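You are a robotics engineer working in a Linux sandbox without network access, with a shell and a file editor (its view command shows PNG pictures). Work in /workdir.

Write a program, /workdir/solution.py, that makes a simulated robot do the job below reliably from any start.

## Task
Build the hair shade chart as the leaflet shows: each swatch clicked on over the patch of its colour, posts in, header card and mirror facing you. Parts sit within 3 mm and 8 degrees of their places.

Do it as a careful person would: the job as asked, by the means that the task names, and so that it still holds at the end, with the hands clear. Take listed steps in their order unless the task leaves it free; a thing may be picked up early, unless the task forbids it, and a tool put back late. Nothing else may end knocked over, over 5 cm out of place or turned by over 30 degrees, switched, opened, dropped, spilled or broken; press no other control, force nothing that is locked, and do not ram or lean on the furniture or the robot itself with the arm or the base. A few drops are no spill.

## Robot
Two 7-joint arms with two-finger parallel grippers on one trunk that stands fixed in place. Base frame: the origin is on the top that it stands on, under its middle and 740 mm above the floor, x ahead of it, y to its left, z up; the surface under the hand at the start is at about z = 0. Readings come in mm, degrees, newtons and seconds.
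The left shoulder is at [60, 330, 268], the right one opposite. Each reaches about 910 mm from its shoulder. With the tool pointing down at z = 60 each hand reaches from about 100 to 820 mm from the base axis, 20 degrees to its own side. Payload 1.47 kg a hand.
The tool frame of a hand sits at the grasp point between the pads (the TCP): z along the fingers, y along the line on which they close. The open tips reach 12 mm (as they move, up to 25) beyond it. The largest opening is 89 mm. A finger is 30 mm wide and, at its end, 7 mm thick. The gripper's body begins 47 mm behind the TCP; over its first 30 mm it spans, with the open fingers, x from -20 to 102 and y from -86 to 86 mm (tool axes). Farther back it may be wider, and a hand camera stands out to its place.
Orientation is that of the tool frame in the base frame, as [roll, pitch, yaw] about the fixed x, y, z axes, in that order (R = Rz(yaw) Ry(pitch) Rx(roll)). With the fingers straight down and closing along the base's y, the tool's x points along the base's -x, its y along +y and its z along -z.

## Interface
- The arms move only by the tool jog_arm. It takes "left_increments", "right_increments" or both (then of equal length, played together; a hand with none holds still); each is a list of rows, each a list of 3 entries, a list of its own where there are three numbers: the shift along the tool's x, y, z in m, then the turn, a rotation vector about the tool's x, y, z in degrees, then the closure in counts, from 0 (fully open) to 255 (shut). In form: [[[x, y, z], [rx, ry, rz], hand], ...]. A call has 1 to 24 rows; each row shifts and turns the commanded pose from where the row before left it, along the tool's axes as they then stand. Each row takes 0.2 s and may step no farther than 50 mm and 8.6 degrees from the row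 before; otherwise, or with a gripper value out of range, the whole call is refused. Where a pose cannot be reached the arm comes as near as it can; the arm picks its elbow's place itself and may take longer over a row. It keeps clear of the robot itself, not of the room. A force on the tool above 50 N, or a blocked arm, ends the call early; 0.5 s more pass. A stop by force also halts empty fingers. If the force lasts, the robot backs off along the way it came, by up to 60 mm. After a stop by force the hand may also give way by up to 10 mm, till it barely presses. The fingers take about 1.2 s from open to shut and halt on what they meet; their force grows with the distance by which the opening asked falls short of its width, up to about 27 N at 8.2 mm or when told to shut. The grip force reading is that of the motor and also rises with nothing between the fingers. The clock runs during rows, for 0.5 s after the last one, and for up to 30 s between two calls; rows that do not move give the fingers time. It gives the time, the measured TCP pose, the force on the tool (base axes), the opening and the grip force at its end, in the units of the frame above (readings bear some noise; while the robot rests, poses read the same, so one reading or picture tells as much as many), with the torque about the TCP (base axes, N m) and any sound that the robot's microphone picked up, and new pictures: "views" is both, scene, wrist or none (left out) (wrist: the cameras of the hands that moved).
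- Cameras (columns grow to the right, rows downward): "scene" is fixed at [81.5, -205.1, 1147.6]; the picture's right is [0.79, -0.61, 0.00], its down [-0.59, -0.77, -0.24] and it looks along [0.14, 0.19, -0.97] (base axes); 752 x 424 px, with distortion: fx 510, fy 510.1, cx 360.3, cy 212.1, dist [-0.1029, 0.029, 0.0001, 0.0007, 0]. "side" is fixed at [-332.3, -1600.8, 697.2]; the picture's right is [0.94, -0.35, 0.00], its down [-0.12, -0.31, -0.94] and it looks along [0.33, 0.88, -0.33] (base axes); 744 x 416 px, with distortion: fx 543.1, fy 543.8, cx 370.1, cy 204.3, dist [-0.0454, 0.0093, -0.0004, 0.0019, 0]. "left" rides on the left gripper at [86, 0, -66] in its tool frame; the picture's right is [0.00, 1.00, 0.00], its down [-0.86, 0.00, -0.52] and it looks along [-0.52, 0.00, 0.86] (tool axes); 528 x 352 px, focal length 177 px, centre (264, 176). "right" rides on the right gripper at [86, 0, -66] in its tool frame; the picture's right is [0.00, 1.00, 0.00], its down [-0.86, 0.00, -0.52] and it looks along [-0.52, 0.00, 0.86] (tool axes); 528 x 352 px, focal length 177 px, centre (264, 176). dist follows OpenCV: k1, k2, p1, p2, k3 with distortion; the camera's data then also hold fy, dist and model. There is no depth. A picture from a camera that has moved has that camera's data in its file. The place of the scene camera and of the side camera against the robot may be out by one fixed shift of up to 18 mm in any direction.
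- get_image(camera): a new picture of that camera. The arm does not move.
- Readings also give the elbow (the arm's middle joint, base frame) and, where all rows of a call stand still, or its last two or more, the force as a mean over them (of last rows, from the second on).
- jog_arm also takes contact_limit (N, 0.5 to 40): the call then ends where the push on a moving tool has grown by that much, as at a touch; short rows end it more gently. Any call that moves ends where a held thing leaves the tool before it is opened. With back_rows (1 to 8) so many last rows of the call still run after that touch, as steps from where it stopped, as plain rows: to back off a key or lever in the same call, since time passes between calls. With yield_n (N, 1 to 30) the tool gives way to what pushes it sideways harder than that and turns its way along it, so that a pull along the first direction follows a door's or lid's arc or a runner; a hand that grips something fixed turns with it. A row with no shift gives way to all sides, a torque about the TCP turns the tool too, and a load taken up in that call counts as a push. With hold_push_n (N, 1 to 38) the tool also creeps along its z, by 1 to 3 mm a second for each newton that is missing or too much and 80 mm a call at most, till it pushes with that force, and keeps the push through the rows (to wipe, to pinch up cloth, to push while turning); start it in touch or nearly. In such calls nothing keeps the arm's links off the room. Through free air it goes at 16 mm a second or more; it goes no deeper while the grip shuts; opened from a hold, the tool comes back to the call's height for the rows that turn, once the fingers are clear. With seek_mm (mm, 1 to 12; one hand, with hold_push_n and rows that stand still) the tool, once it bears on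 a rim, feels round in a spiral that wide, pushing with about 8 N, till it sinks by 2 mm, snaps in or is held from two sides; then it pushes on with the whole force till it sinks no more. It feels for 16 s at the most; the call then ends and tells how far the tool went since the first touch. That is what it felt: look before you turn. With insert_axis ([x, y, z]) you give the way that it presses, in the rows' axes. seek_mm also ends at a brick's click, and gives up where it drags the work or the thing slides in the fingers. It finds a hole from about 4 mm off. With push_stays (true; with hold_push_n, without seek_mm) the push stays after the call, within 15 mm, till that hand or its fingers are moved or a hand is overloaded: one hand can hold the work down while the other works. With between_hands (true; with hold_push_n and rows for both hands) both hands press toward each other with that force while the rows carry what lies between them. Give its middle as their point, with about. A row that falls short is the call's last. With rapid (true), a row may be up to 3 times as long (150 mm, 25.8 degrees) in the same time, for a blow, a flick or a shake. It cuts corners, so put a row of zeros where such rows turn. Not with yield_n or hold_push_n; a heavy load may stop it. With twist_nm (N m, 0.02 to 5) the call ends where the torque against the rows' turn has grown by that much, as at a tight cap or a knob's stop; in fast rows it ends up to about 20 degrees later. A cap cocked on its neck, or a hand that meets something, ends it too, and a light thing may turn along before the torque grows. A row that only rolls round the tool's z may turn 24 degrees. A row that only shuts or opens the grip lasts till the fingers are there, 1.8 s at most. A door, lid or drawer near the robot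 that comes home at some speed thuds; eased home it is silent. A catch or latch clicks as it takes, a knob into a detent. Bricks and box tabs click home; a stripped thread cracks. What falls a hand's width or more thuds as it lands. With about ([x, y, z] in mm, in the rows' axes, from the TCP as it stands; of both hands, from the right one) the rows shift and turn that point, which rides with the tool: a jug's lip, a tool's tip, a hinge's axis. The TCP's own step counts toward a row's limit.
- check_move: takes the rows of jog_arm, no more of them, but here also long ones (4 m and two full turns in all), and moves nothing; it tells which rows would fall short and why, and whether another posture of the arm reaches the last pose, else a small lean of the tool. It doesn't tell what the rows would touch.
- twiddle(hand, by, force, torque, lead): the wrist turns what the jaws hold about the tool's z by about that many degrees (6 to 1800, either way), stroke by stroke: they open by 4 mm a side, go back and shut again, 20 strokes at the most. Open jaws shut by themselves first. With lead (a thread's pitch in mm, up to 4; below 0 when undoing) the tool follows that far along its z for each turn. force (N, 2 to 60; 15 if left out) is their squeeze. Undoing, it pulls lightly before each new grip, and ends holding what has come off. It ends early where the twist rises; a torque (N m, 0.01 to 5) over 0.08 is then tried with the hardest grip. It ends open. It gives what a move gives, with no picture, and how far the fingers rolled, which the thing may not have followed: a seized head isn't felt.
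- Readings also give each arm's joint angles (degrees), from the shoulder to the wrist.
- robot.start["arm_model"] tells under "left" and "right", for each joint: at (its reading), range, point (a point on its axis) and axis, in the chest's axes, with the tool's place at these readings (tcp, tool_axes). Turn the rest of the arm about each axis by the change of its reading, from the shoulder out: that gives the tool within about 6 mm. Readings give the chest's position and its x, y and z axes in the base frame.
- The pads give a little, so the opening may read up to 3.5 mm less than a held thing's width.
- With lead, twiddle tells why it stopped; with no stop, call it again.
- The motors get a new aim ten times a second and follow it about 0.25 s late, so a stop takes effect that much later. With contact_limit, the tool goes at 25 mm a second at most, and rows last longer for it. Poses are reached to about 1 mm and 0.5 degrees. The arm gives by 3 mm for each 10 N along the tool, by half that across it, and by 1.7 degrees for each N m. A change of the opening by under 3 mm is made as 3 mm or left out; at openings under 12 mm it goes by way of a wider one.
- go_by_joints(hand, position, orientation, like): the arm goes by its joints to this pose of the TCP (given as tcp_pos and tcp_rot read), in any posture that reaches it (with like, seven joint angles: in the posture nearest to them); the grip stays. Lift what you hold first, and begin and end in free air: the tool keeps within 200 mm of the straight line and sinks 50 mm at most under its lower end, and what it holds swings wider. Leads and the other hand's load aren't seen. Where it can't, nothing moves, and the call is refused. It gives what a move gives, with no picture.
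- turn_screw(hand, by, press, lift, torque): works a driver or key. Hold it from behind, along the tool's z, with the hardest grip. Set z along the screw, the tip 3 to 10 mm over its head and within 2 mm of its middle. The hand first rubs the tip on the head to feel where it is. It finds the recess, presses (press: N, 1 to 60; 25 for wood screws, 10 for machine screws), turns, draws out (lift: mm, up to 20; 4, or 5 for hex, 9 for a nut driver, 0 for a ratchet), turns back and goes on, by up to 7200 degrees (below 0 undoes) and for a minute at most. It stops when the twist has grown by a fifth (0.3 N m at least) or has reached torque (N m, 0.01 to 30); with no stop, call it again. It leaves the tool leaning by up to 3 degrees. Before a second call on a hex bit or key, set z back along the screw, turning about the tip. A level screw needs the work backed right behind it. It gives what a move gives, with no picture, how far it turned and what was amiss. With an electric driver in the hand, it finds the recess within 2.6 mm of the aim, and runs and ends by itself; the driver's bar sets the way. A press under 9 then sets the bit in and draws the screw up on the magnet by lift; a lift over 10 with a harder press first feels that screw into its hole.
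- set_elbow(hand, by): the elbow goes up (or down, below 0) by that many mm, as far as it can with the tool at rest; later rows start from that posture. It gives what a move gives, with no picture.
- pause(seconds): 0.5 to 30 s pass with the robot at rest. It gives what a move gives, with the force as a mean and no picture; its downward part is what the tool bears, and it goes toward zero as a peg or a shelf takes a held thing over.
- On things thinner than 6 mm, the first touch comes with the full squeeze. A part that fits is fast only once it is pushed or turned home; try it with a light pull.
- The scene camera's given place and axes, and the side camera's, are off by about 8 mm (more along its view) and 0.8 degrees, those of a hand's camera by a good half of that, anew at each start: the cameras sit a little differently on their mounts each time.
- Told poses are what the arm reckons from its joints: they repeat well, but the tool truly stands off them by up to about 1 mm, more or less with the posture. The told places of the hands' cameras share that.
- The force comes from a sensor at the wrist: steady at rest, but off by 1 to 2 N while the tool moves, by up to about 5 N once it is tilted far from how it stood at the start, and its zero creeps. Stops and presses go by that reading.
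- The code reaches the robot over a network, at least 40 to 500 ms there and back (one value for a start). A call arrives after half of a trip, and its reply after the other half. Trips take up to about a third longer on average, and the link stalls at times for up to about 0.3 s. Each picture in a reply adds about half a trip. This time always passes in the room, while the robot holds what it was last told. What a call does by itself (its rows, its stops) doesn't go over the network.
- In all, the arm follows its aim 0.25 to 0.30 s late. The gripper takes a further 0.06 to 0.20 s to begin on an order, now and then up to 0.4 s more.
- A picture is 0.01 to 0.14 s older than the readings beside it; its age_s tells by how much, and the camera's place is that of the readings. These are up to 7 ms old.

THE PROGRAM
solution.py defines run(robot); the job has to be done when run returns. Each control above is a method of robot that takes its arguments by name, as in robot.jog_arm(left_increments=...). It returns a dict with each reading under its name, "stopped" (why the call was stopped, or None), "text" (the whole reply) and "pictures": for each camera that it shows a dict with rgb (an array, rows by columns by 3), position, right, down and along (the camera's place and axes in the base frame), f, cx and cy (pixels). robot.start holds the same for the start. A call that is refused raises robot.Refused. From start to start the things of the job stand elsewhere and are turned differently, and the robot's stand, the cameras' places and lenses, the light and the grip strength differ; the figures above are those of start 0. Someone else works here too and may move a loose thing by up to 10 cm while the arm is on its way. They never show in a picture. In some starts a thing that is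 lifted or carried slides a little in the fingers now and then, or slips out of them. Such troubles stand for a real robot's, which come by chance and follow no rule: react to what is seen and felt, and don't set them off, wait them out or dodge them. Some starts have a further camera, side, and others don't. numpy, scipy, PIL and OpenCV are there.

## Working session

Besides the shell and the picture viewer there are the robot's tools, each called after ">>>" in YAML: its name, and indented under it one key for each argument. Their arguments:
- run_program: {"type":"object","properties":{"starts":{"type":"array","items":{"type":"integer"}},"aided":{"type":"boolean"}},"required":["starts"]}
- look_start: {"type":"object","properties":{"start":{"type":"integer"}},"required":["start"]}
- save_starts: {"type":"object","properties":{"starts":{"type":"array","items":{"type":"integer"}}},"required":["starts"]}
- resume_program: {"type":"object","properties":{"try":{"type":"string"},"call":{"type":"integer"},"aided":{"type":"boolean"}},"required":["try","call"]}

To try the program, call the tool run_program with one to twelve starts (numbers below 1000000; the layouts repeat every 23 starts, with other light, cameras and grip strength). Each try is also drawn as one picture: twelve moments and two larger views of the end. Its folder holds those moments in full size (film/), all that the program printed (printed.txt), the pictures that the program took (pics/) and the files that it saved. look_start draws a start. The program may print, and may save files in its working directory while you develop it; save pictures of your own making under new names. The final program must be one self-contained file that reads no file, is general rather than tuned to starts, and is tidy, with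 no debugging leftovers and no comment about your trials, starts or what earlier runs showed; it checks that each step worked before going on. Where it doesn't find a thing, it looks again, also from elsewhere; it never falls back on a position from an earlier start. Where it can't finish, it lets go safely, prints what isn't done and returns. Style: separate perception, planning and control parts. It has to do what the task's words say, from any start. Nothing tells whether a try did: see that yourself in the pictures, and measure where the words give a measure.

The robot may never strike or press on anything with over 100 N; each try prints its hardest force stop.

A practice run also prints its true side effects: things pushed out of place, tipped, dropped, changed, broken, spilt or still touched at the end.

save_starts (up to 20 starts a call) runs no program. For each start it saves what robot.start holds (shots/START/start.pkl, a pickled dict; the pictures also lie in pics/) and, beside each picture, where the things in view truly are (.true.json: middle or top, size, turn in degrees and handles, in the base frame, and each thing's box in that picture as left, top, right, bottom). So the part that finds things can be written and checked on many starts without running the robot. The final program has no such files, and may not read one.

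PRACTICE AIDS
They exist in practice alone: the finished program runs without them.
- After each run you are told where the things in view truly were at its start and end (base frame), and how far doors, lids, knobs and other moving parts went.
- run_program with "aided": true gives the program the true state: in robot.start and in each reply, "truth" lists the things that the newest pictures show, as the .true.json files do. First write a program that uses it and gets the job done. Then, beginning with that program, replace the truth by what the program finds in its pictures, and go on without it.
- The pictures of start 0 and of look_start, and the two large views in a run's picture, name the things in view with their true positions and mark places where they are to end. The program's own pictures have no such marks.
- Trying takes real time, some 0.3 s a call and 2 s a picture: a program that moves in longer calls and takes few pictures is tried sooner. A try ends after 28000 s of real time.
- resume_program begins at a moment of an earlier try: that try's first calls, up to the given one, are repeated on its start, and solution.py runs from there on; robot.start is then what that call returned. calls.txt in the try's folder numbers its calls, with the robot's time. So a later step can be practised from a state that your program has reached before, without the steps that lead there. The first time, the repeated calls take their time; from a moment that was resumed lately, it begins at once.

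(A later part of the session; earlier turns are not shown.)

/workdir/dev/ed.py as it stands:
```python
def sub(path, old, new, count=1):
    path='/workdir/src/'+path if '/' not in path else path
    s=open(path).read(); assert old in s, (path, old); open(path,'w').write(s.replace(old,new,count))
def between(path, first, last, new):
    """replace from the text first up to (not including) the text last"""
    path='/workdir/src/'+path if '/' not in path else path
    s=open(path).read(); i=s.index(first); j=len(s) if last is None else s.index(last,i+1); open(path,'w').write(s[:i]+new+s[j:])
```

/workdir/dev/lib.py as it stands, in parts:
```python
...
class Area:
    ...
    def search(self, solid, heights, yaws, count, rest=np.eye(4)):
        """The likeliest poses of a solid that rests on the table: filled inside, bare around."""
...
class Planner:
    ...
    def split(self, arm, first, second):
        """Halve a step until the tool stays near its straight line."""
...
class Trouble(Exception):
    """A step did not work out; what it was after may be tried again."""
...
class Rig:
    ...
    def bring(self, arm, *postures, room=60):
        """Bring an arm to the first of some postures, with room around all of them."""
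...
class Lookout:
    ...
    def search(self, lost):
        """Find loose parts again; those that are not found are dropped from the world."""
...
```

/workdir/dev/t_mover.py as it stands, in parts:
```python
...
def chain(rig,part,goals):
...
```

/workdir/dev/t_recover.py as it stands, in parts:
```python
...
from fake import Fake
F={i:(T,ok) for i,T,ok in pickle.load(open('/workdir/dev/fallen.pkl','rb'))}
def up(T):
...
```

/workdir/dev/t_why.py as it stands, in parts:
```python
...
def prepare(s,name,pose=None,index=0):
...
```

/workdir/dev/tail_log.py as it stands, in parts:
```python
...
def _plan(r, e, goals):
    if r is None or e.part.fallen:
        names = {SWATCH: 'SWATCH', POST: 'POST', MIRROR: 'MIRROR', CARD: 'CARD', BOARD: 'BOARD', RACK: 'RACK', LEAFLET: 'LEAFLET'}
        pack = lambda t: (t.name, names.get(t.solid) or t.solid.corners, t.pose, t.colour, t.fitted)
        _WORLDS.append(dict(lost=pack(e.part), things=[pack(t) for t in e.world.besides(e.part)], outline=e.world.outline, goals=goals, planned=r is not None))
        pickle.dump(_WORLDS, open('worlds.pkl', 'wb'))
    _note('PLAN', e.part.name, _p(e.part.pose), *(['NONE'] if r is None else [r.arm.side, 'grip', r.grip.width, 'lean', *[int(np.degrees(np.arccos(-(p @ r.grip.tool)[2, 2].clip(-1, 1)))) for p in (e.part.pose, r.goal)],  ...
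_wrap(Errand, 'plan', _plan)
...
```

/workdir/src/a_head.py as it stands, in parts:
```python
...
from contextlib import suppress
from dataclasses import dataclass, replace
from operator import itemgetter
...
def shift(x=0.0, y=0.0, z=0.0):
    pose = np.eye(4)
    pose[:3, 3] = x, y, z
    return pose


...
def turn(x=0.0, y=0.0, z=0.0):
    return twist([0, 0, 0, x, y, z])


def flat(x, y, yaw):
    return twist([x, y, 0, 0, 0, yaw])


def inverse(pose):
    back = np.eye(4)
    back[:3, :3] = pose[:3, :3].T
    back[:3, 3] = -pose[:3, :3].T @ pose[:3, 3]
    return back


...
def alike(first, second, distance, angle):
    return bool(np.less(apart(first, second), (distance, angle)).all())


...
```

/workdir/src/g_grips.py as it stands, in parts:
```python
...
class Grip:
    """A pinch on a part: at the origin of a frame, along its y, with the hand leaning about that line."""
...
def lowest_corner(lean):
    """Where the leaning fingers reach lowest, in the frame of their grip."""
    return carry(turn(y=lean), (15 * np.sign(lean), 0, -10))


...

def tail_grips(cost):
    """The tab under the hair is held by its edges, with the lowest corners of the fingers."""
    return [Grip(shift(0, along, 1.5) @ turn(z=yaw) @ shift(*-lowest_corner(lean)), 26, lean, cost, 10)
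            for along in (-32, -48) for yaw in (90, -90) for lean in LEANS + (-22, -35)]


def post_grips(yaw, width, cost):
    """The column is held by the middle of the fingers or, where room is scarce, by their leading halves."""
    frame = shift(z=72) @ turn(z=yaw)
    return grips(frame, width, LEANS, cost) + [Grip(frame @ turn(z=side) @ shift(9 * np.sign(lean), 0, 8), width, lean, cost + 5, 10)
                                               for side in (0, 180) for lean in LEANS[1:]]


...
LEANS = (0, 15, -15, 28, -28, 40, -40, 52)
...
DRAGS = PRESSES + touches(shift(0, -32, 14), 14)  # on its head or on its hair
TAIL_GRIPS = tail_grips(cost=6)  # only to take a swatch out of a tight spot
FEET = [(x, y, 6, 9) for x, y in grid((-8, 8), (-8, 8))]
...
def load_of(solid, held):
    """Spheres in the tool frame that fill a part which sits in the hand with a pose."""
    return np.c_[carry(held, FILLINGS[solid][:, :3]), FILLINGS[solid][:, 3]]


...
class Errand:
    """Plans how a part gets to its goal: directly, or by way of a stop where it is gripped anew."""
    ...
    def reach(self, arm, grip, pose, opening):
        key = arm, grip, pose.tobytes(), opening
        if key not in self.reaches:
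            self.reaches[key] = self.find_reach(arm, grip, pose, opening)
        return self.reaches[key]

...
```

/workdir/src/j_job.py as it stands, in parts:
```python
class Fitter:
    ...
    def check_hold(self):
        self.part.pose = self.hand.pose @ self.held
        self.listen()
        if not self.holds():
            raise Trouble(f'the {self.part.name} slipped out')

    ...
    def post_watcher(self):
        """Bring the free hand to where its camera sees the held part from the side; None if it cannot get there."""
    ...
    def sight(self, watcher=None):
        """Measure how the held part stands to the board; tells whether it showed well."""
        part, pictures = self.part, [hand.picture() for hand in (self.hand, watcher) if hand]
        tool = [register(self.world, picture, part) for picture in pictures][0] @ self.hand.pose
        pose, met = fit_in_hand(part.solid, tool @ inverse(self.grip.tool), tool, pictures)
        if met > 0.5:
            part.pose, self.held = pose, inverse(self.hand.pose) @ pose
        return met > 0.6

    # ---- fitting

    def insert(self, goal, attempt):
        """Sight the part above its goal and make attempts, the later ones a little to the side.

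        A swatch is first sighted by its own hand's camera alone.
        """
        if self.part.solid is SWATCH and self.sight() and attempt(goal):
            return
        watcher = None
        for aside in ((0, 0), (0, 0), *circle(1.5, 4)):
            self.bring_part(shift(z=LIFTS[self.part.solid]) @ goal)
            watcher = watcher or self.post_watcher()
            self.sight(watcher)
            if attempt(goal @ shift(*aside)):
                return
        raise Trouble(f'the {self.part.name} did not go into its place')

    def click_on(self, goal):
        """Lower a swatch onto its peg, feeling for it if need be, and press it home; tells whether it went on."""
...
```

```bash
cd /workdir && sed -n '136,173p' runs/028_start11/log.txt | cut -c1-150; python - <<'E'
import re,glob,numpy as np
for f in sorted(glob.glob('/workdir/runs/02[2358]_*/log.txt')):
    part=None; seen=False
    for l in open(f):
        if l.startswith('PLAN'): part=l[5:l.index('[')]+' '.join(l.split('grip')[-1].split()[:4]); seen=False
        m=re.search(r'in hand (\d) \[(.*?)\] ([\d.]+)',l)
        if m and m.group(1)=='2' and not seen:
            v=np.array(m.group(2).split(),float); seen=True
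            if np.abs(v[3:]).max()>4 or np.abs(v[:3]).max()>4: print(f.split('/')[-2],part,v,m.group(3))
E
```

```text
PLAN swatch for patch 2 [106.3 454.2   0. ] h171.6 t0.0 left grip 26 lean 28 28  cost 16.1 = g5.4 p7.3 q3.1 -> [278.1 386.4   0. ] h171.6 t0.0
  #100 218s jo l [144.5 529.3 217.1] F [ 0.  -0.1  0.2] T [-0.01, 0.0, -0.01] w 41.2    
  #101 221s go l [108.1 460.7 145. ] F [ 0.5 -0.1  0.7] T [0.03, 0.08, -0.02] w 41.2    
  #102 picture 31 left [122.7 562.1 160.1]
     fit [ 1.8 -0.2  0.   0.   0.  -0.3] 0.97
  #103 222s jo l [106.  462.2 144.8] F [ 0.4 -0.1  0.3] T [0.01, 0.06, -0.03] w 41.2    
  #104 228s jo l [106.3 461.3  32.6] F [ 0.5 -0.1  0.1] T [-0.02, 0.07, -0.02] w 41.2 {'contact_limit': 5.0}   
  #105 229s jo l [106.4 461.6  32.6] F [ 0.5 -0.2  0.4] T [0.03, 0.08, -0.02] w 26.0    
  #106 230s jo l [106.1 461.8  85.2] F [ 0.8 -0.2  0.2] T [0.0, 0.11, -0.04] w 26.0    
  #107 233s go l [278.5 394.   84.9] F [ 0.7 -0.2  0.3] T [0.01, 0.1, -0.04] w 26.0    
  #108 236s jo l [278.9 394.6  32.8] F [0.6 0.2 1.1] T [-0.01, 0.07, -0.02] w 26.0 {'contact_limit': 3}  row 2: the force on the tool changed by as mu
  #109 237s jo l [278.6 393.9  32.7] F [ 0.5 -0.2  0.4] T [0.02, 0.08, -0.02] w 34.4    
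  #110 239s jo l [279.6 393.8 144.6] F [ 0.5 -0.1  0.5] T [0.01, 0.07, -0.03] w 34.4    
PLAN swatch for patch 2 [278.1 386.4   0. ] h171.6 t0.0 right grip 26 lean 15 14  cost 3.4 = g1.6 p0.0 q0.0 -> [375.2 236.3  18. ] h-90.0 t0.0
  #111 242s jo r [ 309.3 -285.4  629.6] F [0.5 0.  0. ] T [0.01, 0.04, 0.01] w 41.2    
  #112 244s go l [324.4 144.4 382.9] F [0.5 0.3 0.1] T [-0.05, 0.05, 0.01] w 34.4    
  #113 246s go l [ 59.6  76.1 629.7] F [0.9 0.1 0.7] T [-0.01, 0.13, -0.06] w 34.4    
  #114 248s go r [484.5  47.2 490.9] F [ 0.1  0.2 -0.4] T [-0.03, 0.0, -0.01] w 41.2    
  #115 250s go r [276.9 381.7 147.4] F [ 0.9  0.1 -0.1] T [0.0, 0.11, 0.05] w 41.2    
  #116 picture 32 right [289.1 447.2 233.2]
     fit [-1.3  1.   0.   0.   0.   0.1] 0.98
  #117 252s jo r [278.4 381.9 147.1] F [0.2 0.4 0.2] T [-0.06, 0.02, 0.01] w 41.2    
  #118 257s jo r [278.9 381.4  31.3] F [ 0.3  0.2 -0.1] T [-0.03, 0.03, 0.02] w 41.2 {'contact_limit': 5.0}   
  #119 258s jo r [279.  381.6  31.7] F [0.3 0.4 0.3] T [-0.03, 0.02, 0.03] w 26.0    
  #120 260s jo r [278.9 381.4  82.8] F [ 0.3  0.2 -0.5] T [-0.01, 0.03, 0.02] w 26.0    
  #121 263s go r [379.3 236.5 101.2] F [ 0.6  0.3 -0.4] T [-0.05, 0.08, 0.01] w 26.0    
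  #122 picture 33 right [313.1 237.9 188.4]
   board offset [-0.8 -0.9 -0.3 -0.  -0.   0. ]
   in hand 1 [-0.8 -0.8 -0.   0.   0.  -0.6] 0.35 
  #123 264s jo r [379.5 236.7 101.5] F [ 0.4  0.5 -0.5] T [-0.08, 0.05, 0.01] w 26.0    
  #124 266s jo l [ 60.5  76.2 629.9] F [0.7 0.2 0.2] T [-0.05, 0.1, -0.04] w 88.8    
  #125 269s go l [351.9 363.6 425.5] F [ 0.8 -0.1  0.1] T [-0.03, 0.1, -0.06] w 88.8    
  #126 270s go l [351.7 363.6 226.4] F [1.2 0.2 0.5] T [-0.02, 0.13, -0.11] w 88.8    
  #127 picture 34 right [313.2 238.1 188.6]
  #128 picture 35 left [352.  465.  207.5]
   board offset [-0.8 -0.9 -0.2 -0.   0.  -0. ]
   board offset [ 0.3  0.9 -0.  -0.   0.   0. ]
   in hand 2 [ -0.9  -0.3   7.7   0.1 -27.2  -0.4] 0.86 
022_start11 swatch for patch 3 0 cost 1.1 = [ -1.2  -0.3   5.8  -0.  -14.4  -0.6] 0.86
022_start11 swatch for patch 7 5 cost 3.2 = [-0.4 -0.1  0.9 -0.   4.1  0. ] 0.86
022_start15 swatch for patch 4 2 cost 2.3 = [ -0.8   0.6   6.   -0.2 -14.3   0.5] 0.83
022_start16 swatch for patch 2 1 cost 1.6 = [ 4.1  0.3 -2.8 -0.1  2.2 -0.7] 0.85
022_start16 header card 0 cost 1.0 = [ 0.1  0.6  6.6  0.   0.6 -0.4] 0.83
022_start18 mirror 6 cost 14.9 = [ 2.1  0.2 -0.8  0.9 -0.7 -5. ] 0.9
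022_start20 swatch for patch 2 8 cost 7.4 = [ 1.8  0.6  4.2 -0.1  2.5  0.8] 0.69
022_start22 swatch for patch 6 6 cost 10.2 = [ -1.2  -0.9   6.    0.5 -18.2  -0.8] 0.9
022_start22 swatch for patch 7 2 cost 4.8 = [-1.5  0.4  3.1 -0.1 -9.1  0.3] 0.89
023_start22 swatch for patch 8 2 cost 2.8 = [ -1.2   1.    4.2  -0.1 -13.5   0.3] 0.87
023_start7 swatch for patch 3 4 cost 7.0 = [ 1.1 -0.3  2.6 -0.  -8.9 -0.1] 0.88
025_start100 swatch for patch 6 26 lean 39 39 [-8.7  0.9  5.4 -0.2 25.2 -0.1] 0.92
025_start100 post 16 lean 0 0 [ 0.4 -0.2  7.2  0.2  0.5  0.1] 0.96
025_start100 mirror 58 lean 0 0 [-1.2 -1.1 -1.1  4.4  0.2 -2.9] 0.95
025_start106 swatch for patch 2 26 lean 14 14 [-1.6 -0.2  2.4  0.1 10.4  0.2] 0.87
025_start106 swatch for patch 3 26 lean 14 14 [-1.7 -0.   1.   0.   6.4  0.2] 0.81
025_start108 swatch for patch 1 26 lean 0 0 [-1.1 -0.5  6.1  0.1 -2.7 -0.8] 0.79
025_start108 post 16 lean 14 14 [-0.5 -0.3  4.2  0.2 -0.1  0. ] 0.92
025_start111 swatch for patch 8 26 lean 0 0 [-1.4  0.3 -0.1 -0.  -5.4  1.1] 0.72
028_start104 swatch for patch 7 26 lean 0 0 [ 0.3  0.2  0.7 -0.1  4.1 -0.3] 0.88
028_start104 mirror 58 lean 0 0 [-2.5  2.  -0.9 -4.6  0.9  1. ] 0.79
028_start106 swatch for patch 7 26 lean 14 14 [ 0.   0.2  5.1 -0.1 20.8 -0.1] 0.86
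028_start108 swatch for patch 1 26 lean 0 0 [ 0.9 -0.7  2.9  0.1 -6.2 -0.8] 0.84
028_start108 post 16 lean 14 14 [ 2.5 -0.1  4.7 -0.2 -0.2  0. ] 0.93
028_start11 swatch for patch 2 26 lean 15 14 [ -0.9  -0.3   7.7   0.1 -27.2  -0.4] 0.86
028_start11 swatch for patch 4 26 lean 14 14 [ 1.7 -0.1  6.9  0.  19.3 -0.4] 0.79
028_start11 swatch for patch 7 26 lean 14 14 [-0.1 -0.3  1.1  0.   4.6  0.2] 0.86
028_start17 swatch for patch 5 26 lean 0 0 [-1.9  0.5 -1.  -0.  -4.1  0. ] 0.78
```

```bash
cd /workdir && cat > /tmp/e.py <<'E'
import sys; sys.path.insert(0,'/workdir/dev')
from ed import *
between('g_grips.py','def tail_grips','def post_grips','''def hair_grips(cost):
    """The hair is held where it is fullest, with the fingertips just above the tab under it."""
    return [Grip(shift(0, -33, 4) @ turn(z=yaw) @ shift(*-lowest_corner(lean) * [0.8, 1, 1]), 20.5, lean, cost)
            for yaw in (90, -90) for lean in LEANS + (-22, -35)]


''')
sub('g_grips.py',"TAIL_GRIPS = tail_grips(cost=6)","HAIR_GRIPS = hair_grips(cost=6)")
sub('g_grips.py',"TAIL_GRIPS","HAIR_GRIPS")
sub('/workdir/dev/tail_log.py',"'TAIL' if r.grip in TAIL_GRIPS","'TAIL' if r.grip in HAIR_GRIPS")
sub('/workdir/dev/t_mover.py',"TAIL_GRIPS","HAIR_GRIPS")
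sub('/workdir/dev/t_why.py',"TAIL_GRIPS","HAIR_GRIPS")
sub('a_head.py',"from dataclasses","from copy import copy\nfrom dataclasses")
sub('j_job.py','''    # ---- fitting

''','''    def allow_for_slide(self, goal):
        """Go above the goal in a posture that suits the way the part has come to sit in the fingers."""
        arm, self.grip = self.hand.arm, copy(self.grip)
        self.grip.tool, arm.load = inverse(self.held), load_of(self.part.solid, self.held)
        place = Errand(self.planner, self.part).reach(arm, self.grip, goal, self.grip.release)
        if place is None:
            raise Trouble(f'the {self.part.name} has slid too far in the fingers')
        self.rig.bring(arm, *place.postures[::-2])
        self.check_hold()

    # ---- fitting

''')
sub('j_job.py','''            self.sight(watcher)
            if attempt(goal @''','''            self.sight(watcher)
            if not alike(self.held, inverse(self.grip.tool), 20, 8):
                self.allow_for_slide(goal)
                watcher = self.post_watcher()
                self.sight(watcher)
            if attempt(goal @''')
E
python /tmp/e.py && dev/build.sh dev/tail_log.py && cat > /tmp/v.py <<'E'
import sys; sys.path.insert(0,'/workdir/dev')
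from t_why import *
from t_mover import chain
for s,n,pose,i in ((17,'purple',None,0),(11,'brown',None,0),(12,'brown',flat(124.8,395.4,159),0),(20,'purple',None,0),(9,'red',None,0)):
    w,rig,part,goals=prepare(s,n,pose,i); t=time.time(); print(s,n,chain(rig,part,goals),round(time.time()-t))
E
OMP_NUM_THREADS=1 python /tmp/v.py
```

```text
17 purple ['tail11', 'ok3'] 5
11 brown ['tail20', 'ok3'] 5
12 brown ['tail21', 'ok3'] 5
20 purple ['tail9', 'ok13'] 6
9 red ['tail19', 'ok11'] 8
```

>>> run_program:
  starts: [11,17,20,9,112,113,114,115,116,117,118,119]

```text
start 11: the program ran to its end; ended at 764 s after 389 calls; force stops 0; side effects: none; picture: runs/029_start11/film.png
truly, at the start (base frame, mm): grooved post middle [168.0, -6.0, 52.0], turned 134.0 degrees; grooved post middle [472.0, 11.0, 52.0], turned -27.0 degrees; header card middle [465.0, 510.0, 47.0], turned -90.0 degrees; small mirror middle [543.0, -89.0, 47.0], turned -39.0 degrees; black hair swatch middle [174.0, -191.0, 9.0], turned -166.0 degrees; brown hair swatch middle [86.0, 458.0, 9.0], turned 171.0 degrees; gold hair swatch middle [134.0, 109.0, 9.0], turned 138.0 degrees; silver hair swatch middle [278.0, 500.0, 9.0], turned -122.0 degrees; purple hair swatch middle [432.0, -185.0, 9.0], turned -106.0 degrees; red hair swatch middle [89.0, 589.0, 9.0], turned -79.0 degrees; orange hair swatch middle [361.0, 584.0, 9.0], turned -174.0 degrees; pink hair swatch middle [267.0, -22.0, 9.0], turned 35.0 degrees; leaflet middle [615.0, 225.0, 133.0], turned -92.0 degrees
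truly, at the end (base frame, mm): grooved post middle [437.0, 78.0, 58.0], turned -90.0 degrees; grooved post middle [437.0, 303.0, 58.0], turned 90.0 degrees; header card middle [437.0, 191.0, 84.0], turned -90.0 degrees; small mirror middle [316.0, 76.0, 53.0], turned -90.0 degrees; black hair swatch middle [350.0, 290.0, 27.0], turned -90.0 degrees; brown hair swatch middle [350.0, 236.0, 27.0], turned -90.0 degrees; gold hair swatch middle [350.0, 182.0, 27.0], turned -90.0 degrees; silver hair swatch middle [350.0, 128.0, 27.0], turned -90.0 degrees; purple hair swatch middle [258.0, 290.0, 27.0], turned -90.0 degrees; red hair swatch middle [258.0, 236.0, 27.0], turned -90.0 degrees; orange hair swatch middle [259.0, 183.0, 27.0], turned -91.0 degrees; pink hair swatch middle [258.0, 128.0, 27.0], turned -90.0 degrees; leaflet middle [615.0, 225.0, 133.0], turned -92.0 degrees
The chart is built.

start 17: the program ran to its end; ended at 733 s after 357 calls; force stops 0; side effects: none; picture: runs/029_start17/film.png
truly, at the start (base frame, mm): grooved post middle [215.0, -436.0, 52.0], turned 5.0 degrees; grooved post middle [458.0, -463.0, 52.0], turned -31.0 degrees; header card middle [465.0, 310.0, 47.0], turned -90.0 degrees; small mirror middle [174.0, -183.0, 47.0], turned 142.0 degrees; black hair swatch middle [66.0, -178.0, 9.0], turned 130.0 degrees; brown hair swatch middle [390.0, 192.0, 9.0], turned 146.0 degrees; gold hair swatch middle [311.0, -256.0, 9.0], turned -171.0 degrees; silver hair swatch middle [307.0, 307.0, 9.0], turned -29.0 degrees; purple hair swatch middle [167.0, -307.0, 9.0], turned 104.0 degrees; red hair swatch middle [558.0, 374.0, 9.0], turned -96.0 degrees; orange hair swatch middle [603.0, 266.0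, 9.0], turned -119.0 degrees; pink hair swatch middle [300.0, -378.0, 9.0], turned -35.0 degrees; leaflet middle [627.0, -40.0, 133.0], turned -81.0 degrees; sealed tint gloves carton middle [680.0, -550.0, 45.0], turned -82.0 degrees
truly, at the end (base frame, mm): grooved post middle [437.0, 102.0, 58.0], turned 90.0 degrees; grooved post middle [438.0, -121.0, 58.0], turned 90.0 degrees; header card middle [437.0, -9.0, 84.0], turned -90.0 degrees; small mirror middle [316.0, -123.0, 53.0], turned -90.0 degrees; black hair swatch middle [350.0, 90.0, 27.0], turned -90.0 degrees; brown hair swatch middle [350.0, 36.0, 27.0], turned -90.0 degrees; gold hair swatch middle [351.0, -18.0, 27.0], turned -90.0 degrees; silver hair swatch middle [351.0, -72.0, 27.0], turned -90.0 degrees; purple hair swatch middle [258.0, 90.0, 27.0], turned -90.0 degrees; red hair swatch middle [258.0, 36.0, 27.0], turned -90.0 degrees; orange hair swatch middle [259.0, -18.0, 27.0], turned -90.0 degrees; pink hair swatch middle [259.0, -72.0, 27.0], turned -90.0 degrees; leaflet middle [627.0, -40.0, 133.0], turned -81.0 degrees
The chart is built.

start 20: the program ran to its end; ended at 1688 s after 685 calls; force stops 0; side effects: none; picture: runs/029_start20/film.png
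truly, at the start (base frame, mm): grooved post middle [529.0, -381.0, 52.0], turned 113.0 degrees; grooved post middle [300.0, -222.0, 52.0], turned -161.0 degrees; header card middle [365.0, 310.0, 47.0], turned -90.0 degrees; small mirror middle [205.0, -181.0, 47.0], turned 67.0 degrees; black hair swatch middle [312.0, -289.0, 9.0], turned 82.0 degrees; brown hair swatch middle [531.0, 248.0, 9.0], turned 141.0 degrees; gold hair swatch middle [434.0, -472.0, 9.0], turned -4.0 degrees; silver hair swatch middle [240.0, 351.0, 9.0], turned -53.0 degrees; purple hair swatch middle [47.0, -91.0, 9.0], turned -4.0 degrees; red hair swatch middle [59.0, 165.0, 9.0], turned -71.0 degrees; orange hair swatch middle [436.0, 196.0, 9.0], turned -145.0 degrees; pink hair swatch middle [77.0, -218.0, 9.0], turned 171.0 degrees; leaflet middle [517.0, -91.0, 133.0], turned -102.0 degrees; sealed tint gloves carton middle [580.0, -550.0, 45.0], turned -82.0 degrees
truly, at the end (base frame, mm): grooved post middle [337.0, -123.0, 58.0], turned -90.0 degrees; grooved post middle [337.0, 102.0, 58.0], turned -90.0 degrees; header card middle [337.0, -11.0, 84.0], turned -90.0 degrees; small mirror middle [215.0, -124.0, 53.0], turned -90.0 degrees; black hair swatch middle [251.0, 89.0, 27.0], turned -88.0 degrees; brown hair swatch middle [250.0, 36.0, 27.0], turned -90.0 degrees; gold hair swatch middle [250.0, -18.0, 27.0], turned -90.0 degrees; silver hair swatch middle [240.0, 351.0, 9.0], turned -53.0 degrees; purple hair swatch middle [158.0, 90.0, 27.0], turned -90.0 degrees; red hair swatch middle [158.0, 36.0, 27.0], turned -90.0 degrees; orange hair swatch middle [159.0, -18.0, 27.0], turned -90.0 degrees; pink hair swatch middle [158.0, -72.0, 27.0], turned -90.0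 degrees; leaflet middle [517.0, -91.0, 133.0], turned -102.0 degrees
The chart is built.

start 9: the program ran to its end; ended at 1563 s after 629 calls; force stops 0; side effects: none; picture: runs/029_start9/film.png
truly, at the start (base frame, mm): grooved post middle [217.0, -306.0, 52.0], turned -143.0 degrees; grooved post middle [480.0, -218.0, 52.0], turned -173.0 degrees; header card middle [415.0, 460.0, 47.0], turned -90.0 degrees; small mirror middle [380.0, -314.0, 47.0], turned -38.0 degrees; black hair swatch middle [116.0, 109.0, 9.0], turned 169.0 degrees; brown hair swatch middle [294.0, 405.0, 9.0], turned -29.0 degrees; gold hair swatch middle [270.0, -77.0, 9.0], turned -66.0 degrees; silver hair swatch middle [182.0, 488.0, 9.0], turned -153.0 degrees; purple hair swatch middle [333.0, -151.0, 9.0], turned 97.0 degrees; red hair swatch middle [202.0, 319.0, 9.0], turned -142.0 degrees; orange hair swatch middle [331.0, 574.0, 9.0], turned 155.0 degrees; pink hair swatch middle [121.0, -154.0, 9.0], turned 6.0 degrees; leaflet middle [582.0, 37.0, 133.0], turned -97.0 degrees; sealed tint gloves carton middle [630.0, -400.0, 45.0], turned -82.0 degrees
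truly, at the end (base frame, mm): grooved post middle [387.0, 28.0, 58.0], turned 90.0 degrees; grooved post middle [387.0, 253.0, 58.0], turned -90.0 degrees; header card middle [387.0, 139.0, 84.0], turned -90.0 degrees; small mirror middle [265.0, 27.0, 53.0], turned -90.0 degrees; black hair swatch middle [300.0, 240.0, 27.0], turned -90.0 degrees; brown hair swatch middle [300.0, 186.0, 27.0], turned -90.0 degrees; gold hair swatch middle [300.0, 132.0, 27.0], turned -89.0 degrees; silver hair swatch middle [300.0, 78.0, 27.0], turned -90.0 degrees; purple hair swatch middle [208.0, 240.0, 27.0], turned -90.0 degrees; red hair swatch middle [208.0, 186.0, 27.0], turned -90.0 degrees; orange hair swatch middle [208.0, 132.0, 27.0], turned -90.0 degrees; pink hair swatch middle [208.0, 78.0, 27.0], turned -91.0 degrees; leaflet middle [582.0, 37.0, 133.0], turned -97.0 degrees
The chart is built.

start 112: the program ran to its end; ended at 1327 s after 592 calls; force stops 0; side effects: none; picture: runs/029_start112/film.png
truly, at the start (base frame, mm): grooved post middle [529.0, -381.0, 52.0], turned 113.0 degrees; grooved post middle [301.0, -221.0, 52.0], turned -161.0 degrees; header card middle [365.0, 310.0, 47.0], turned -90.0 degrees; small mirror middle [205.0, -181.0, 47.0], turned 67.0 degrees; black hair swatch middle [312.0, -288.0, 9.0], turned 82.0 degrees; brown hair swatch middle [531.0, 248.0, 9.0], turned 141.0 degrees; gold hair swatch middle [434.0, -471.0, 9.0], turned -4.0 degrees; silver hair swatch middle [240.0, 351.0, 9.0], turned -53.0 degrees; purple hair swatch middle [47.0, -91.0, 9.0], turned -4.0 degrees; red hair swatch middle [59.0, 165.0, 9.0], turned -71.0 degrees; orange hair swatch middle [436.0, 196.0, 9.0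], turned -145.0 degrees; pink hair swatch middle [77.0, -218.0, 9.0], turned 171.0 degrees; leaflet middle [517.0, -91.0, 133.0], turned -102.0 degrees; sealed tint gloves carton middle [580.0, -550.0, 45.0], turned -82.0 degrees
truly, at the end (base frame, mm): grooved post middle [338.0, -121.0, 58.0], turned -90.0 degrees; grooved post middle [338.0, 103.0, 58.0], turned 90.0 degrees; header card middle [337.0, -9.0, 84.0], turned -90.0 degrees; small mirror middle [216.0, -124.0, 53.0], turned -89.0 degrees; black hair swatch middle [250.0, 90.0, 27.0], turned -90.0 degrees; brown hair swatch middle [250.0, 36.0, 27.0], turned -90.0 degrees; gold hair swatch middle [251.0, -18.0, 27.0], turned -89.0 degrees; silver hair swatch middle [251.0, -72.0, 27.0], turned -90.0 degrees; purple hair swatch middle [158.0, 90.0, 27.0], turned -89.0 degrees; red hair swatch middle [158.0, 36.0, 27.0], turned -90.0 degrees; orange hair swatch middle [159.0, -18.0, 27.0], turned -90.0 degrees; pink hair swatch middle [159.0, -72.0, 27.0], turned -90.0 degrees; leaflet middle [517.0, -91.0, 133.0], turned -102.0 degrees
The chart is built.

start 113: the program ran to its end; ended at 594 s after 303 calls; force stops 0; side effects: none; picture: runs/029_start113/film.png
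truly, at the start (base frame, mm): grooved post middle [200.0, -148.0, 52.0], turned 117.0 degrees; grooved post middle [550.0, -313.0, 52.0], turned -77.0 degrees; header card middle [465.0, 410.0, 47.0], turned -90.0 degrees; small mirror middle [474.0, -121.0, 47.0], turned 7.0 degrees; black hair swatch middle [305.0, -343.0, 9.0], turned -46.0 degrees; brown hair swatch middle [356.0, 279.0, 9.0], turned -125.0 degrees; gold hair swatch middle [273.0, -114.0, 9.0], turned 171.0 degrees; silver hair swatch middle [372.0, 471.0, 9.0], turned 68.0 degrees; purple hair swatch middle [356.0, -124.0, 9.0], turned 167.0 degrees; red hair swatch middle [105.0, 210.0, 9.0], turned 6.0 degrees; orange hair swatch middle [325.0, 361.0, 9.0], turned -65.0 degrees; pink hair swatch middle [193.0, -259.0, 9.0], turned 54.0 degrees; leaflet middle [668.0, 75.0, 133.0], turned -90.0 degrees; sealed tint gloves carton middle [680.0, -450.0, 45.0], turned -82.0 degrees
truly, at the end (base frame, mm): grooved post middle [437.0, 202.0, 58.0], turned -90.0 degrees; grooved post middle [438.0, -22.0, 58.0], turned 90.0 degrees; header card middle [437.0, 89.0, 84.0], turned -90.0 degrees; small mirror middle [316.0, -23.0, 53.0], turned -90.0 degrees; black hair swatch middle [350.0, 190.0, 27.0], turned -90.0 degrees; brown hair swatch middle [350.0, 136.0, 27.0], turned -90.0 degrees; gold hair swatch middle [350.0, 82.0, 27.0], turned -90.0 degrees; silver hair swatch middle [350.0, 28.0, 27.0], turned -90.0 degrees; purple hair swatch middle [258.0, 190.0, 27.0], turned -90.0 degrees; red hair swatch middle [258.0, 136.0, 27.0], turned -90.0 degrees; orange hair swatch middle [258.0, 82.0, 27.0], turned -90.0 degrees; pink hair swatch middle [258.0, 28.0, 27.0], turned -90.0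 degrees; leaflet middle [668.0, 75.0, 133.0], turned -90.0 degrees
The chart is built.

start 114: the program ran to its end; ended at 674 s after 307 calls; force stops 0; side effects: none; picture: runs/029_start114/film.png
truly, at the start (base frame, mm): grooved post middle [290.0, -192.0, 52.0], turned 18.0 degrees; grooved post middle [411.0, -159.0, 52.0], turned 143.0 degrees; header card middle [415.0, 460.0, 47.0], turned -90.0 degrees; small mirror middle [401.0, -320.0, 47.0], turned -38.0 degrees; black hair swatch middle [115.0, -58.0, 9.0], turned 15.0 degrees; brown hair swatch middle [235.0, 581.0, 9.0], turned 168.0 degrees; gold hair swatch middle [423.0, -78.0, 9.0], turned 161.0 degrees; silver hair swatch middle [229.0, 345.0, 9.0], turned 113.0 degrees; purple hair swatch middle [241.0, -89.0, 9.0], turned -10.0 degrees; red hair swatch middle [334.0, 346.0, 9.0], turned 80.0 degrees; orange hair swatch middle [559.0, 369.0, 9.0], turned 73.0 degrees; pink hair swatch middle [117.0, -187.0, 9.0], turned 67.0 degrees; sealed tint gloves carton middle [630.0, -400.0, 45.0], turned -82.0 degrees; leaflet middle [591.0, 32.0, 133.0], turned -94.0 degrees; sealed cotton pads carton middle [630.0, -680.0, 45.0], turned -89.0 degrees
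truly, at the end (base frame, mm): grooved post middle [387.0, 28.0, 58.0], turned -90.0 degrees; grooved post middle [387.0, 253.0, 58.0], turned 90.0 degrees; header card middle [387.0, 139.0, 84.0], turned -90.0 degrees; small mirror middle [265.0, 26.0, 53.0], turned -90.0 degrees; black hair swatch middle [300.0, 240.0, 27.0], turned -90.0 degrees; brown hair swatch middle [300.0, 186.0, 27.0], turned -90.0 degrees; gold hair swatch middle [300.0, 132.0, 27.0], turned -89.0 degrees; silver hair swatch middle [300.0, 78.0, 27.0], turned -89.0 degrees; purple hair swatch middle [208.0, 240.0, 27.0], turned -90.0 degrees; red hair swatch middle [208.0, 186.0, 27.0], turned -89.0 degrees; orange hair swatch middle [208.0, 132.0, 27.0], turned -90.0 degrees; pink hair swatch middle [208.0, 78.0, 27.0], turned -90.0 degrees; leaflet middle [591.0, 32.0, 133.0], turned -94.0 degrees
The chart is built.

start 115: the program ran to its end; ended at 701 s after 323 calls; force stops 0; side effects: none; picture: runs/029_start115/film.png
truly, at the start (base frame, mm): grooved post middle [225.0, -215.0, 52.0], turned -11.0 degrees; grooved post middle [461.0, -350.0, 52.0], turned -124.0 degrees; header card middle [465.0, 310.0, 47.0], turned -90.0 degrees; small mirror middle [589.0, -289.0, 47.0], turned 21.0 degrees; black hair swatch middle [472.0, -456.0, 9.0], turned -130.0 degrees; brown hair swatch middle [329.0, 352.0, 9.0], turned -166.0 degrees; gold hair swatch middle [441.0, -236.0, 9.0], turned 128.0 degrees; silver hair swatch middle [88.0, 68.0, 9.0], turned -16.0 degrees; purple hair swatch middle [266.0, -268.0, 9.0], turned 89.0 degrees; red hair swatch middle [70.0, 209.0, 9.0], turned 39.0 degrees; orange hair swatch middle [377.0, 209.0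, 9.0], turned -136.0 degrees; pink hair swatch middle [300.0, -369.0, 9.0], turned 99.0 degrees; leaflet middle [652.0, 20.0, 133.0], turned -93.0 degrees; sealed tint gloves carton middle [680.0, -550.0, 45.0], turned -82.0 degrees
truly, at the end (base frame, mm): grooved post middle [437.0, 102.0, 58.0], turned -90.0 degrees; grooved post middle [437.0, -122.0, 58.0], turned 90.0 degrees; header card middle [437.0, -11.0, 84.0], turned -90.0 degrees; small mirror middle [316.0, -123.0, 53.0], turned -90.0 degrees; black hair swatch middle [350.0, 90.0, 27.0], turned -90.0 degrees; brown hair swatch middle [350.0, 36.0, 27.0], turned -90.0 degrees; gold hair swatch middle [351.0, -18.0, 27.0], turned -90.0 degrees; silver hair swatch middle [351.0, -72.0, 27.0], turned -90.0 degrees; purple hair swatch middle [258.0, 90.0, 27.0], turned -90.0 degrees; red hair swatch middle [258.0, 36.0, 27.0], turned -90.0 degrees; orange hair swatch middle [259.0, -18.0, 27.0], turned -90.0 degrees; pink hair swatch middle [259.0, -72.0, 27.0], turned -90.0 degrees; leaflet middle [652.0, 20.0, 133.0], turned -93.0 degrees
The chart is built.

start 116: the program ran to its end; ended at 1436 s after 647 calls; force stops 0; side effects: none; picture: runs/029_start116/film.png
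truly, at the start (base frame, mm): grooved post middle [398.0, -362.0, 52.0], turned -40.0 degrees; grooved post middle [488.0, -67.0, 52.0], turned -31.0 degrees; header card middle [465.0, 310.0, 47.0], turned -90.0 degrees; small mirror middle [278.0, -234.0, 47.0], turned -146.0 degrees; black hair swatch middle [398.0, -237.0, 9.0], turned -144.0 degrees; brown hair swatch middle [151.0, 162.0, 9.0], turned 20.0 degrees; gold hair swatch middle [396.0, -559.0, 9.0], turned 97.0 degrees; silver hair swatch middle [387.0, 208.0, 9.0], turned 53.0 degrees; purple hair swatch middle [142.0, -176.0, 9.0], turned -10.0 degrees; red hair swatch middle [402.0, 365.0, 9.0], turned 22.0 degrees; orange hair swatch middle [138.0, -60.0, 9.0], turned -124.0 degrees; pink hair swatch middle [155.0, -273.0, 9.0], turned -101.0 degrees; sealed tint gloves carton middle [680.0, -550.0, 45.0], turned -82.0 degrees; leaflet middle [646.0, -108.0, 133.0], turned -89.0 degrees
truly, at the end (base frame, mm): grooved post middle [438.0, -121.0, 58.0], turned 90.0 degrees; grooved post middle [437.0, 103.0, 58.0], turned 90.0 degrees; header card middle [498.0, 3.0, 12.0], turned -90.0 degrees; small mirror middle [316.0, -123.0, 53.0], turned -90.0 degrees; black hair swatch middle [350.0, 90.0, 27.0], turned -90.0 degrees; brown hair swatch middle [350.0, 36.0, 27.0], turned -90.0 degrees; gold hair swatch middle [351.0, -18.0, 27.0], turned -90.0 degrees; silver hair swatch middle [351.0, -72.0, 27.0], turned -90.0 degrees; purple hair swatch middle [258.0, 90.0, 27.0], turned -90.0 degrees; red hair swatch middle [258.0, 36.0, 27.0], turned -91.0 degrees; orange hair swatch middle [259.0, -18.0, 27.0], turned -90.0 degrees; pink hair swatch middle [259.0, -72.0, 27.0], turned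 -90.0 degrees; leaflet middle [646.0, -108.0, 133.0], turned -89.0 degrees
Trouble: the header card is lost.
Trouble: the header card is lost.
Not fitted: header card.

start 117: the program ran to its end; ended at 1141 s after 468 calls; force stops 0; side effects: none; picture: runs/029_start117/film.png
truly, at the start (base frame, mm): grooved post middle [313.0, -41.0, 52.0], turned 36.0 degrees; grooved post middle [308.0, -223.0, 52.0], turned -92.0 degrees; header card middle [689.0, 315.0, 47.0], turned -135.0 degrees; small mirror middle [91.0, -92.0, 47.0], turned -168.0 degrees; black hair swatch middle [33.0, 203.0, 9.0], turned 116.0 degrees; brown hair swatch middle [575.0, 385.0, 9.0], turned 18.0 degrees; gold hair swatch middle [10.0, -209.0, 9.0], turned -61.0 degrees; silver hair swatch middle [475.0, 445.0, 9.0], turned 13.0 degrees; purple hair swatch middle [245.0, 322.0, 9.0], turned 154.0 degrees; red hair swatch middle [580.0, 480.0, 9.0], turned 65.0 degrees; orange hair swatch middle [380.0, 440.0, 9.0], turned 63.0 degrees; pink hair swatch middle [214.0, -178.0, 9.0], turned -163.0 degrees; leaflet middle [615.0, -1.0, 133.0], turned -134.0 degrees
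truly, at the end (base frame, mm): grooved post middle [523.0, 187.0, 58.0], turned 45.0 degrees; grooved post middle [365.0, 28.0, 58.0], turned 45.0 degrees; header card middle [445.0, 109.0, 84.0], turned -135.0 degrees; small mirror middle [277.0, 113.0, 53.0], turned -135.0 degrees; black hair swatch middle [453.0, 240.0, 27.0], turned -135.0 degrees; brown hair swatch middle [415.0, 202.0, 27.0], turned -135.0 degrees; gold hair swatch middle [377.0, 164.0, 27.0], turned -135.0 degrees; silver hair swatch middle [338.0, 125.0, 27.0], turned -135.0 degrees; purple hair swatch middle [388.0, 305.0, 27.0], turned -135.0 degrees; red hair swatch middle [350.0, 267.0, 27.0], turned -135.0 degrees; orange hair swatch middle [311.0, 229.0, 27.0], turned -135.0 degrees; pink hair swatch middle [273.0, 191.0, 27.0], turned -135.0 degrees; leaflet middle [615.0, -1.0, 133.0], turned -134.0 degrees
The chart is built.

start 118: the program ran to its end; ended at 566 s after 310 calls; force stops 0; side effects: none; picture: runs/029_start118/film.png
truly, at the start (base frame, mm): grooved post middle [392.0, -246.0, 52.0], turned 14.0 degrees; grooved post middle [345.0, -356.0, 52.0], turned -127.0 degrees; header card middle [415.0, 310.0, 47.0], turned -90.0 degrees; small mirror middle [273.0, -279.0, 47.0], turned 145.0 degrees; black hair swatch middle [92.0, -83.0, 9.0], turned -19.0 degrees; brown hair swatch middle [159.0, 423.0, 9.0], turned -7.0 degrees; gold hair swatch middle [454.0, -193.0, 9.0], turned 158.0 degrees; silver hair swatch middle [474.0, 91.0, 9.0], turned 12.0 degrees; purple hair swatch middle [406.0, -439.0, 9.0], turned 127.0 degrees; red hair swatch middle [171.0, 246.0, 9.0], turned 104.0 degrees; orange hair swatch middle [311.0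, 292.0, 9.0], turned -35.0 degrees; pink hair swatch middle [246.0, -410.0, 9.0], turned 110.0 degrees; leaflet middle [615.0, -4.0, 133.0], turned -90.0 degrees; sealed tint gloves carton middle [630.0, -550.0, 45.0], turned -82.0 degrees
truly, at the end (base frame, mm): grooved post middle [387.0, 102.0, 58.0], turned -90.0 degrees; grooved post middle [387.0, -122.0, 58.0], turned 90.0 degrees; header card middle [387.0, -10.0, 84.0], turned -90.0 degrees; small mirror middle [265.0, -124.0, 53.0], turned -90.0 degrees; black hair swatch middle [300.0, 90.0, 27.0], turned -90.0 degrees; brown hair swatch middle [300.0, 36.0, 27.0], turned -90.0 degrees; gold hair swatch middle [300.0, -18.0, 27.0], turned -90.0 degrees; silver hair swatch middle [301.0, -72.0, 27.0], turned -89.0 degrees; purple hair swatch middle [209.0, 90.0, 27.0], turned -90.0 degrees; red hair swatch middle [208.0, 36.0, 27.0], turned -90.0 degrees; orange hair swatch middle [208.0, -18.0, 27.0], turned -90.0 degrees; pink hair swatch middle [208.0, -72.0, 27.0], turned -90.0 degrees; leaflet middle [615.0, -4.0, 133.0], turned -90.0 degrees
The chart is built.

start 119: the program ran to its end; ended at 766 s after 375 calls; force stops 0; side effects: none; picture: runs/029_start119/film.png
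truly, at the start (base frame, mm): grooved post middle [164.0, -80.0, 52.0], turned -96.0 degrees; grooved post middle [350.0, -339.0, 52.0], turned -164.0 degrees; header card middle [465.0, 410.0, 47.0], turned -90.0 degrees; small mirror middle [541.0, -390.0, 47.0], turned -162.0 degrees; black hair swatch middle [411.0, -69.0, 9.0], turned 84.0 degrees; brown hair swatch middle [259.0, 300.0, 9.0], turned -67.0 degrees; gold hair swatch middle [262.0, -122.0, 9.0], turned -25.0 degrees; silver hair swatch middle [588.0, 337.0, 9.0], turned 127.0 degrees; purple hair swatch middle [349.0, -175.0, 9.0], turned 77.0 degrees; red hair swatch middle [142.0, 230.0, 9.0], turned 125.0 degrees; orange hair swatch middle [189.0, 525.0, 9.0], turned 172.0 degrees; pink hair swatch middle [466.0, -219.0, 9.0], turned -86.0 degrees; sealed tint gloves carton middle [680.0, -450.0, 45.0], turned -82.0 degrees; leaflet middle [650.0, -15.0, 133.0], turned -94.0 degrees
truly, at the end (base frame, mm): grooved post middle [437.0, 203.0, 58.0], turned 90.0 degrees; grooved post middle [437.0, -22.0, 58.0], turned 90.0 degrees; header card middle [437.0, 91.0, 84.0], turned -90.0 degrees; small mirror middle [315.0, -23.0, 53.0], turned -90.0 degrees; black hair swatch middle [350.0, 190.0, 27.0], turned -90.0 degrees; brown hair swatch middle [350.0, 136.0, 27.0], turned -90.0 degrees; gold hair swatch middle [350.0, 82.0, 27.0], turned -90.0 degrees; silver hair swatch middle [350.0, 28.0, 27.0], turned -90.0 degrees; purple hair swatch middle [258.0, 190.0, 27.0], turned -90.0 degrees; red hair swatch middle [258.0, 136.0, 27.0], turned -90.0 degrees; orange hair swatch middle [258.0, 82.0, 27.0], turned -90.0 degrees; pink hair swatch middle [258.0, 28.0, 27.0], turned -90.0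 degrees; leaflet middle [650.0, -15.0, 133.0], turned -94.0 degrees
The chart is built.
```

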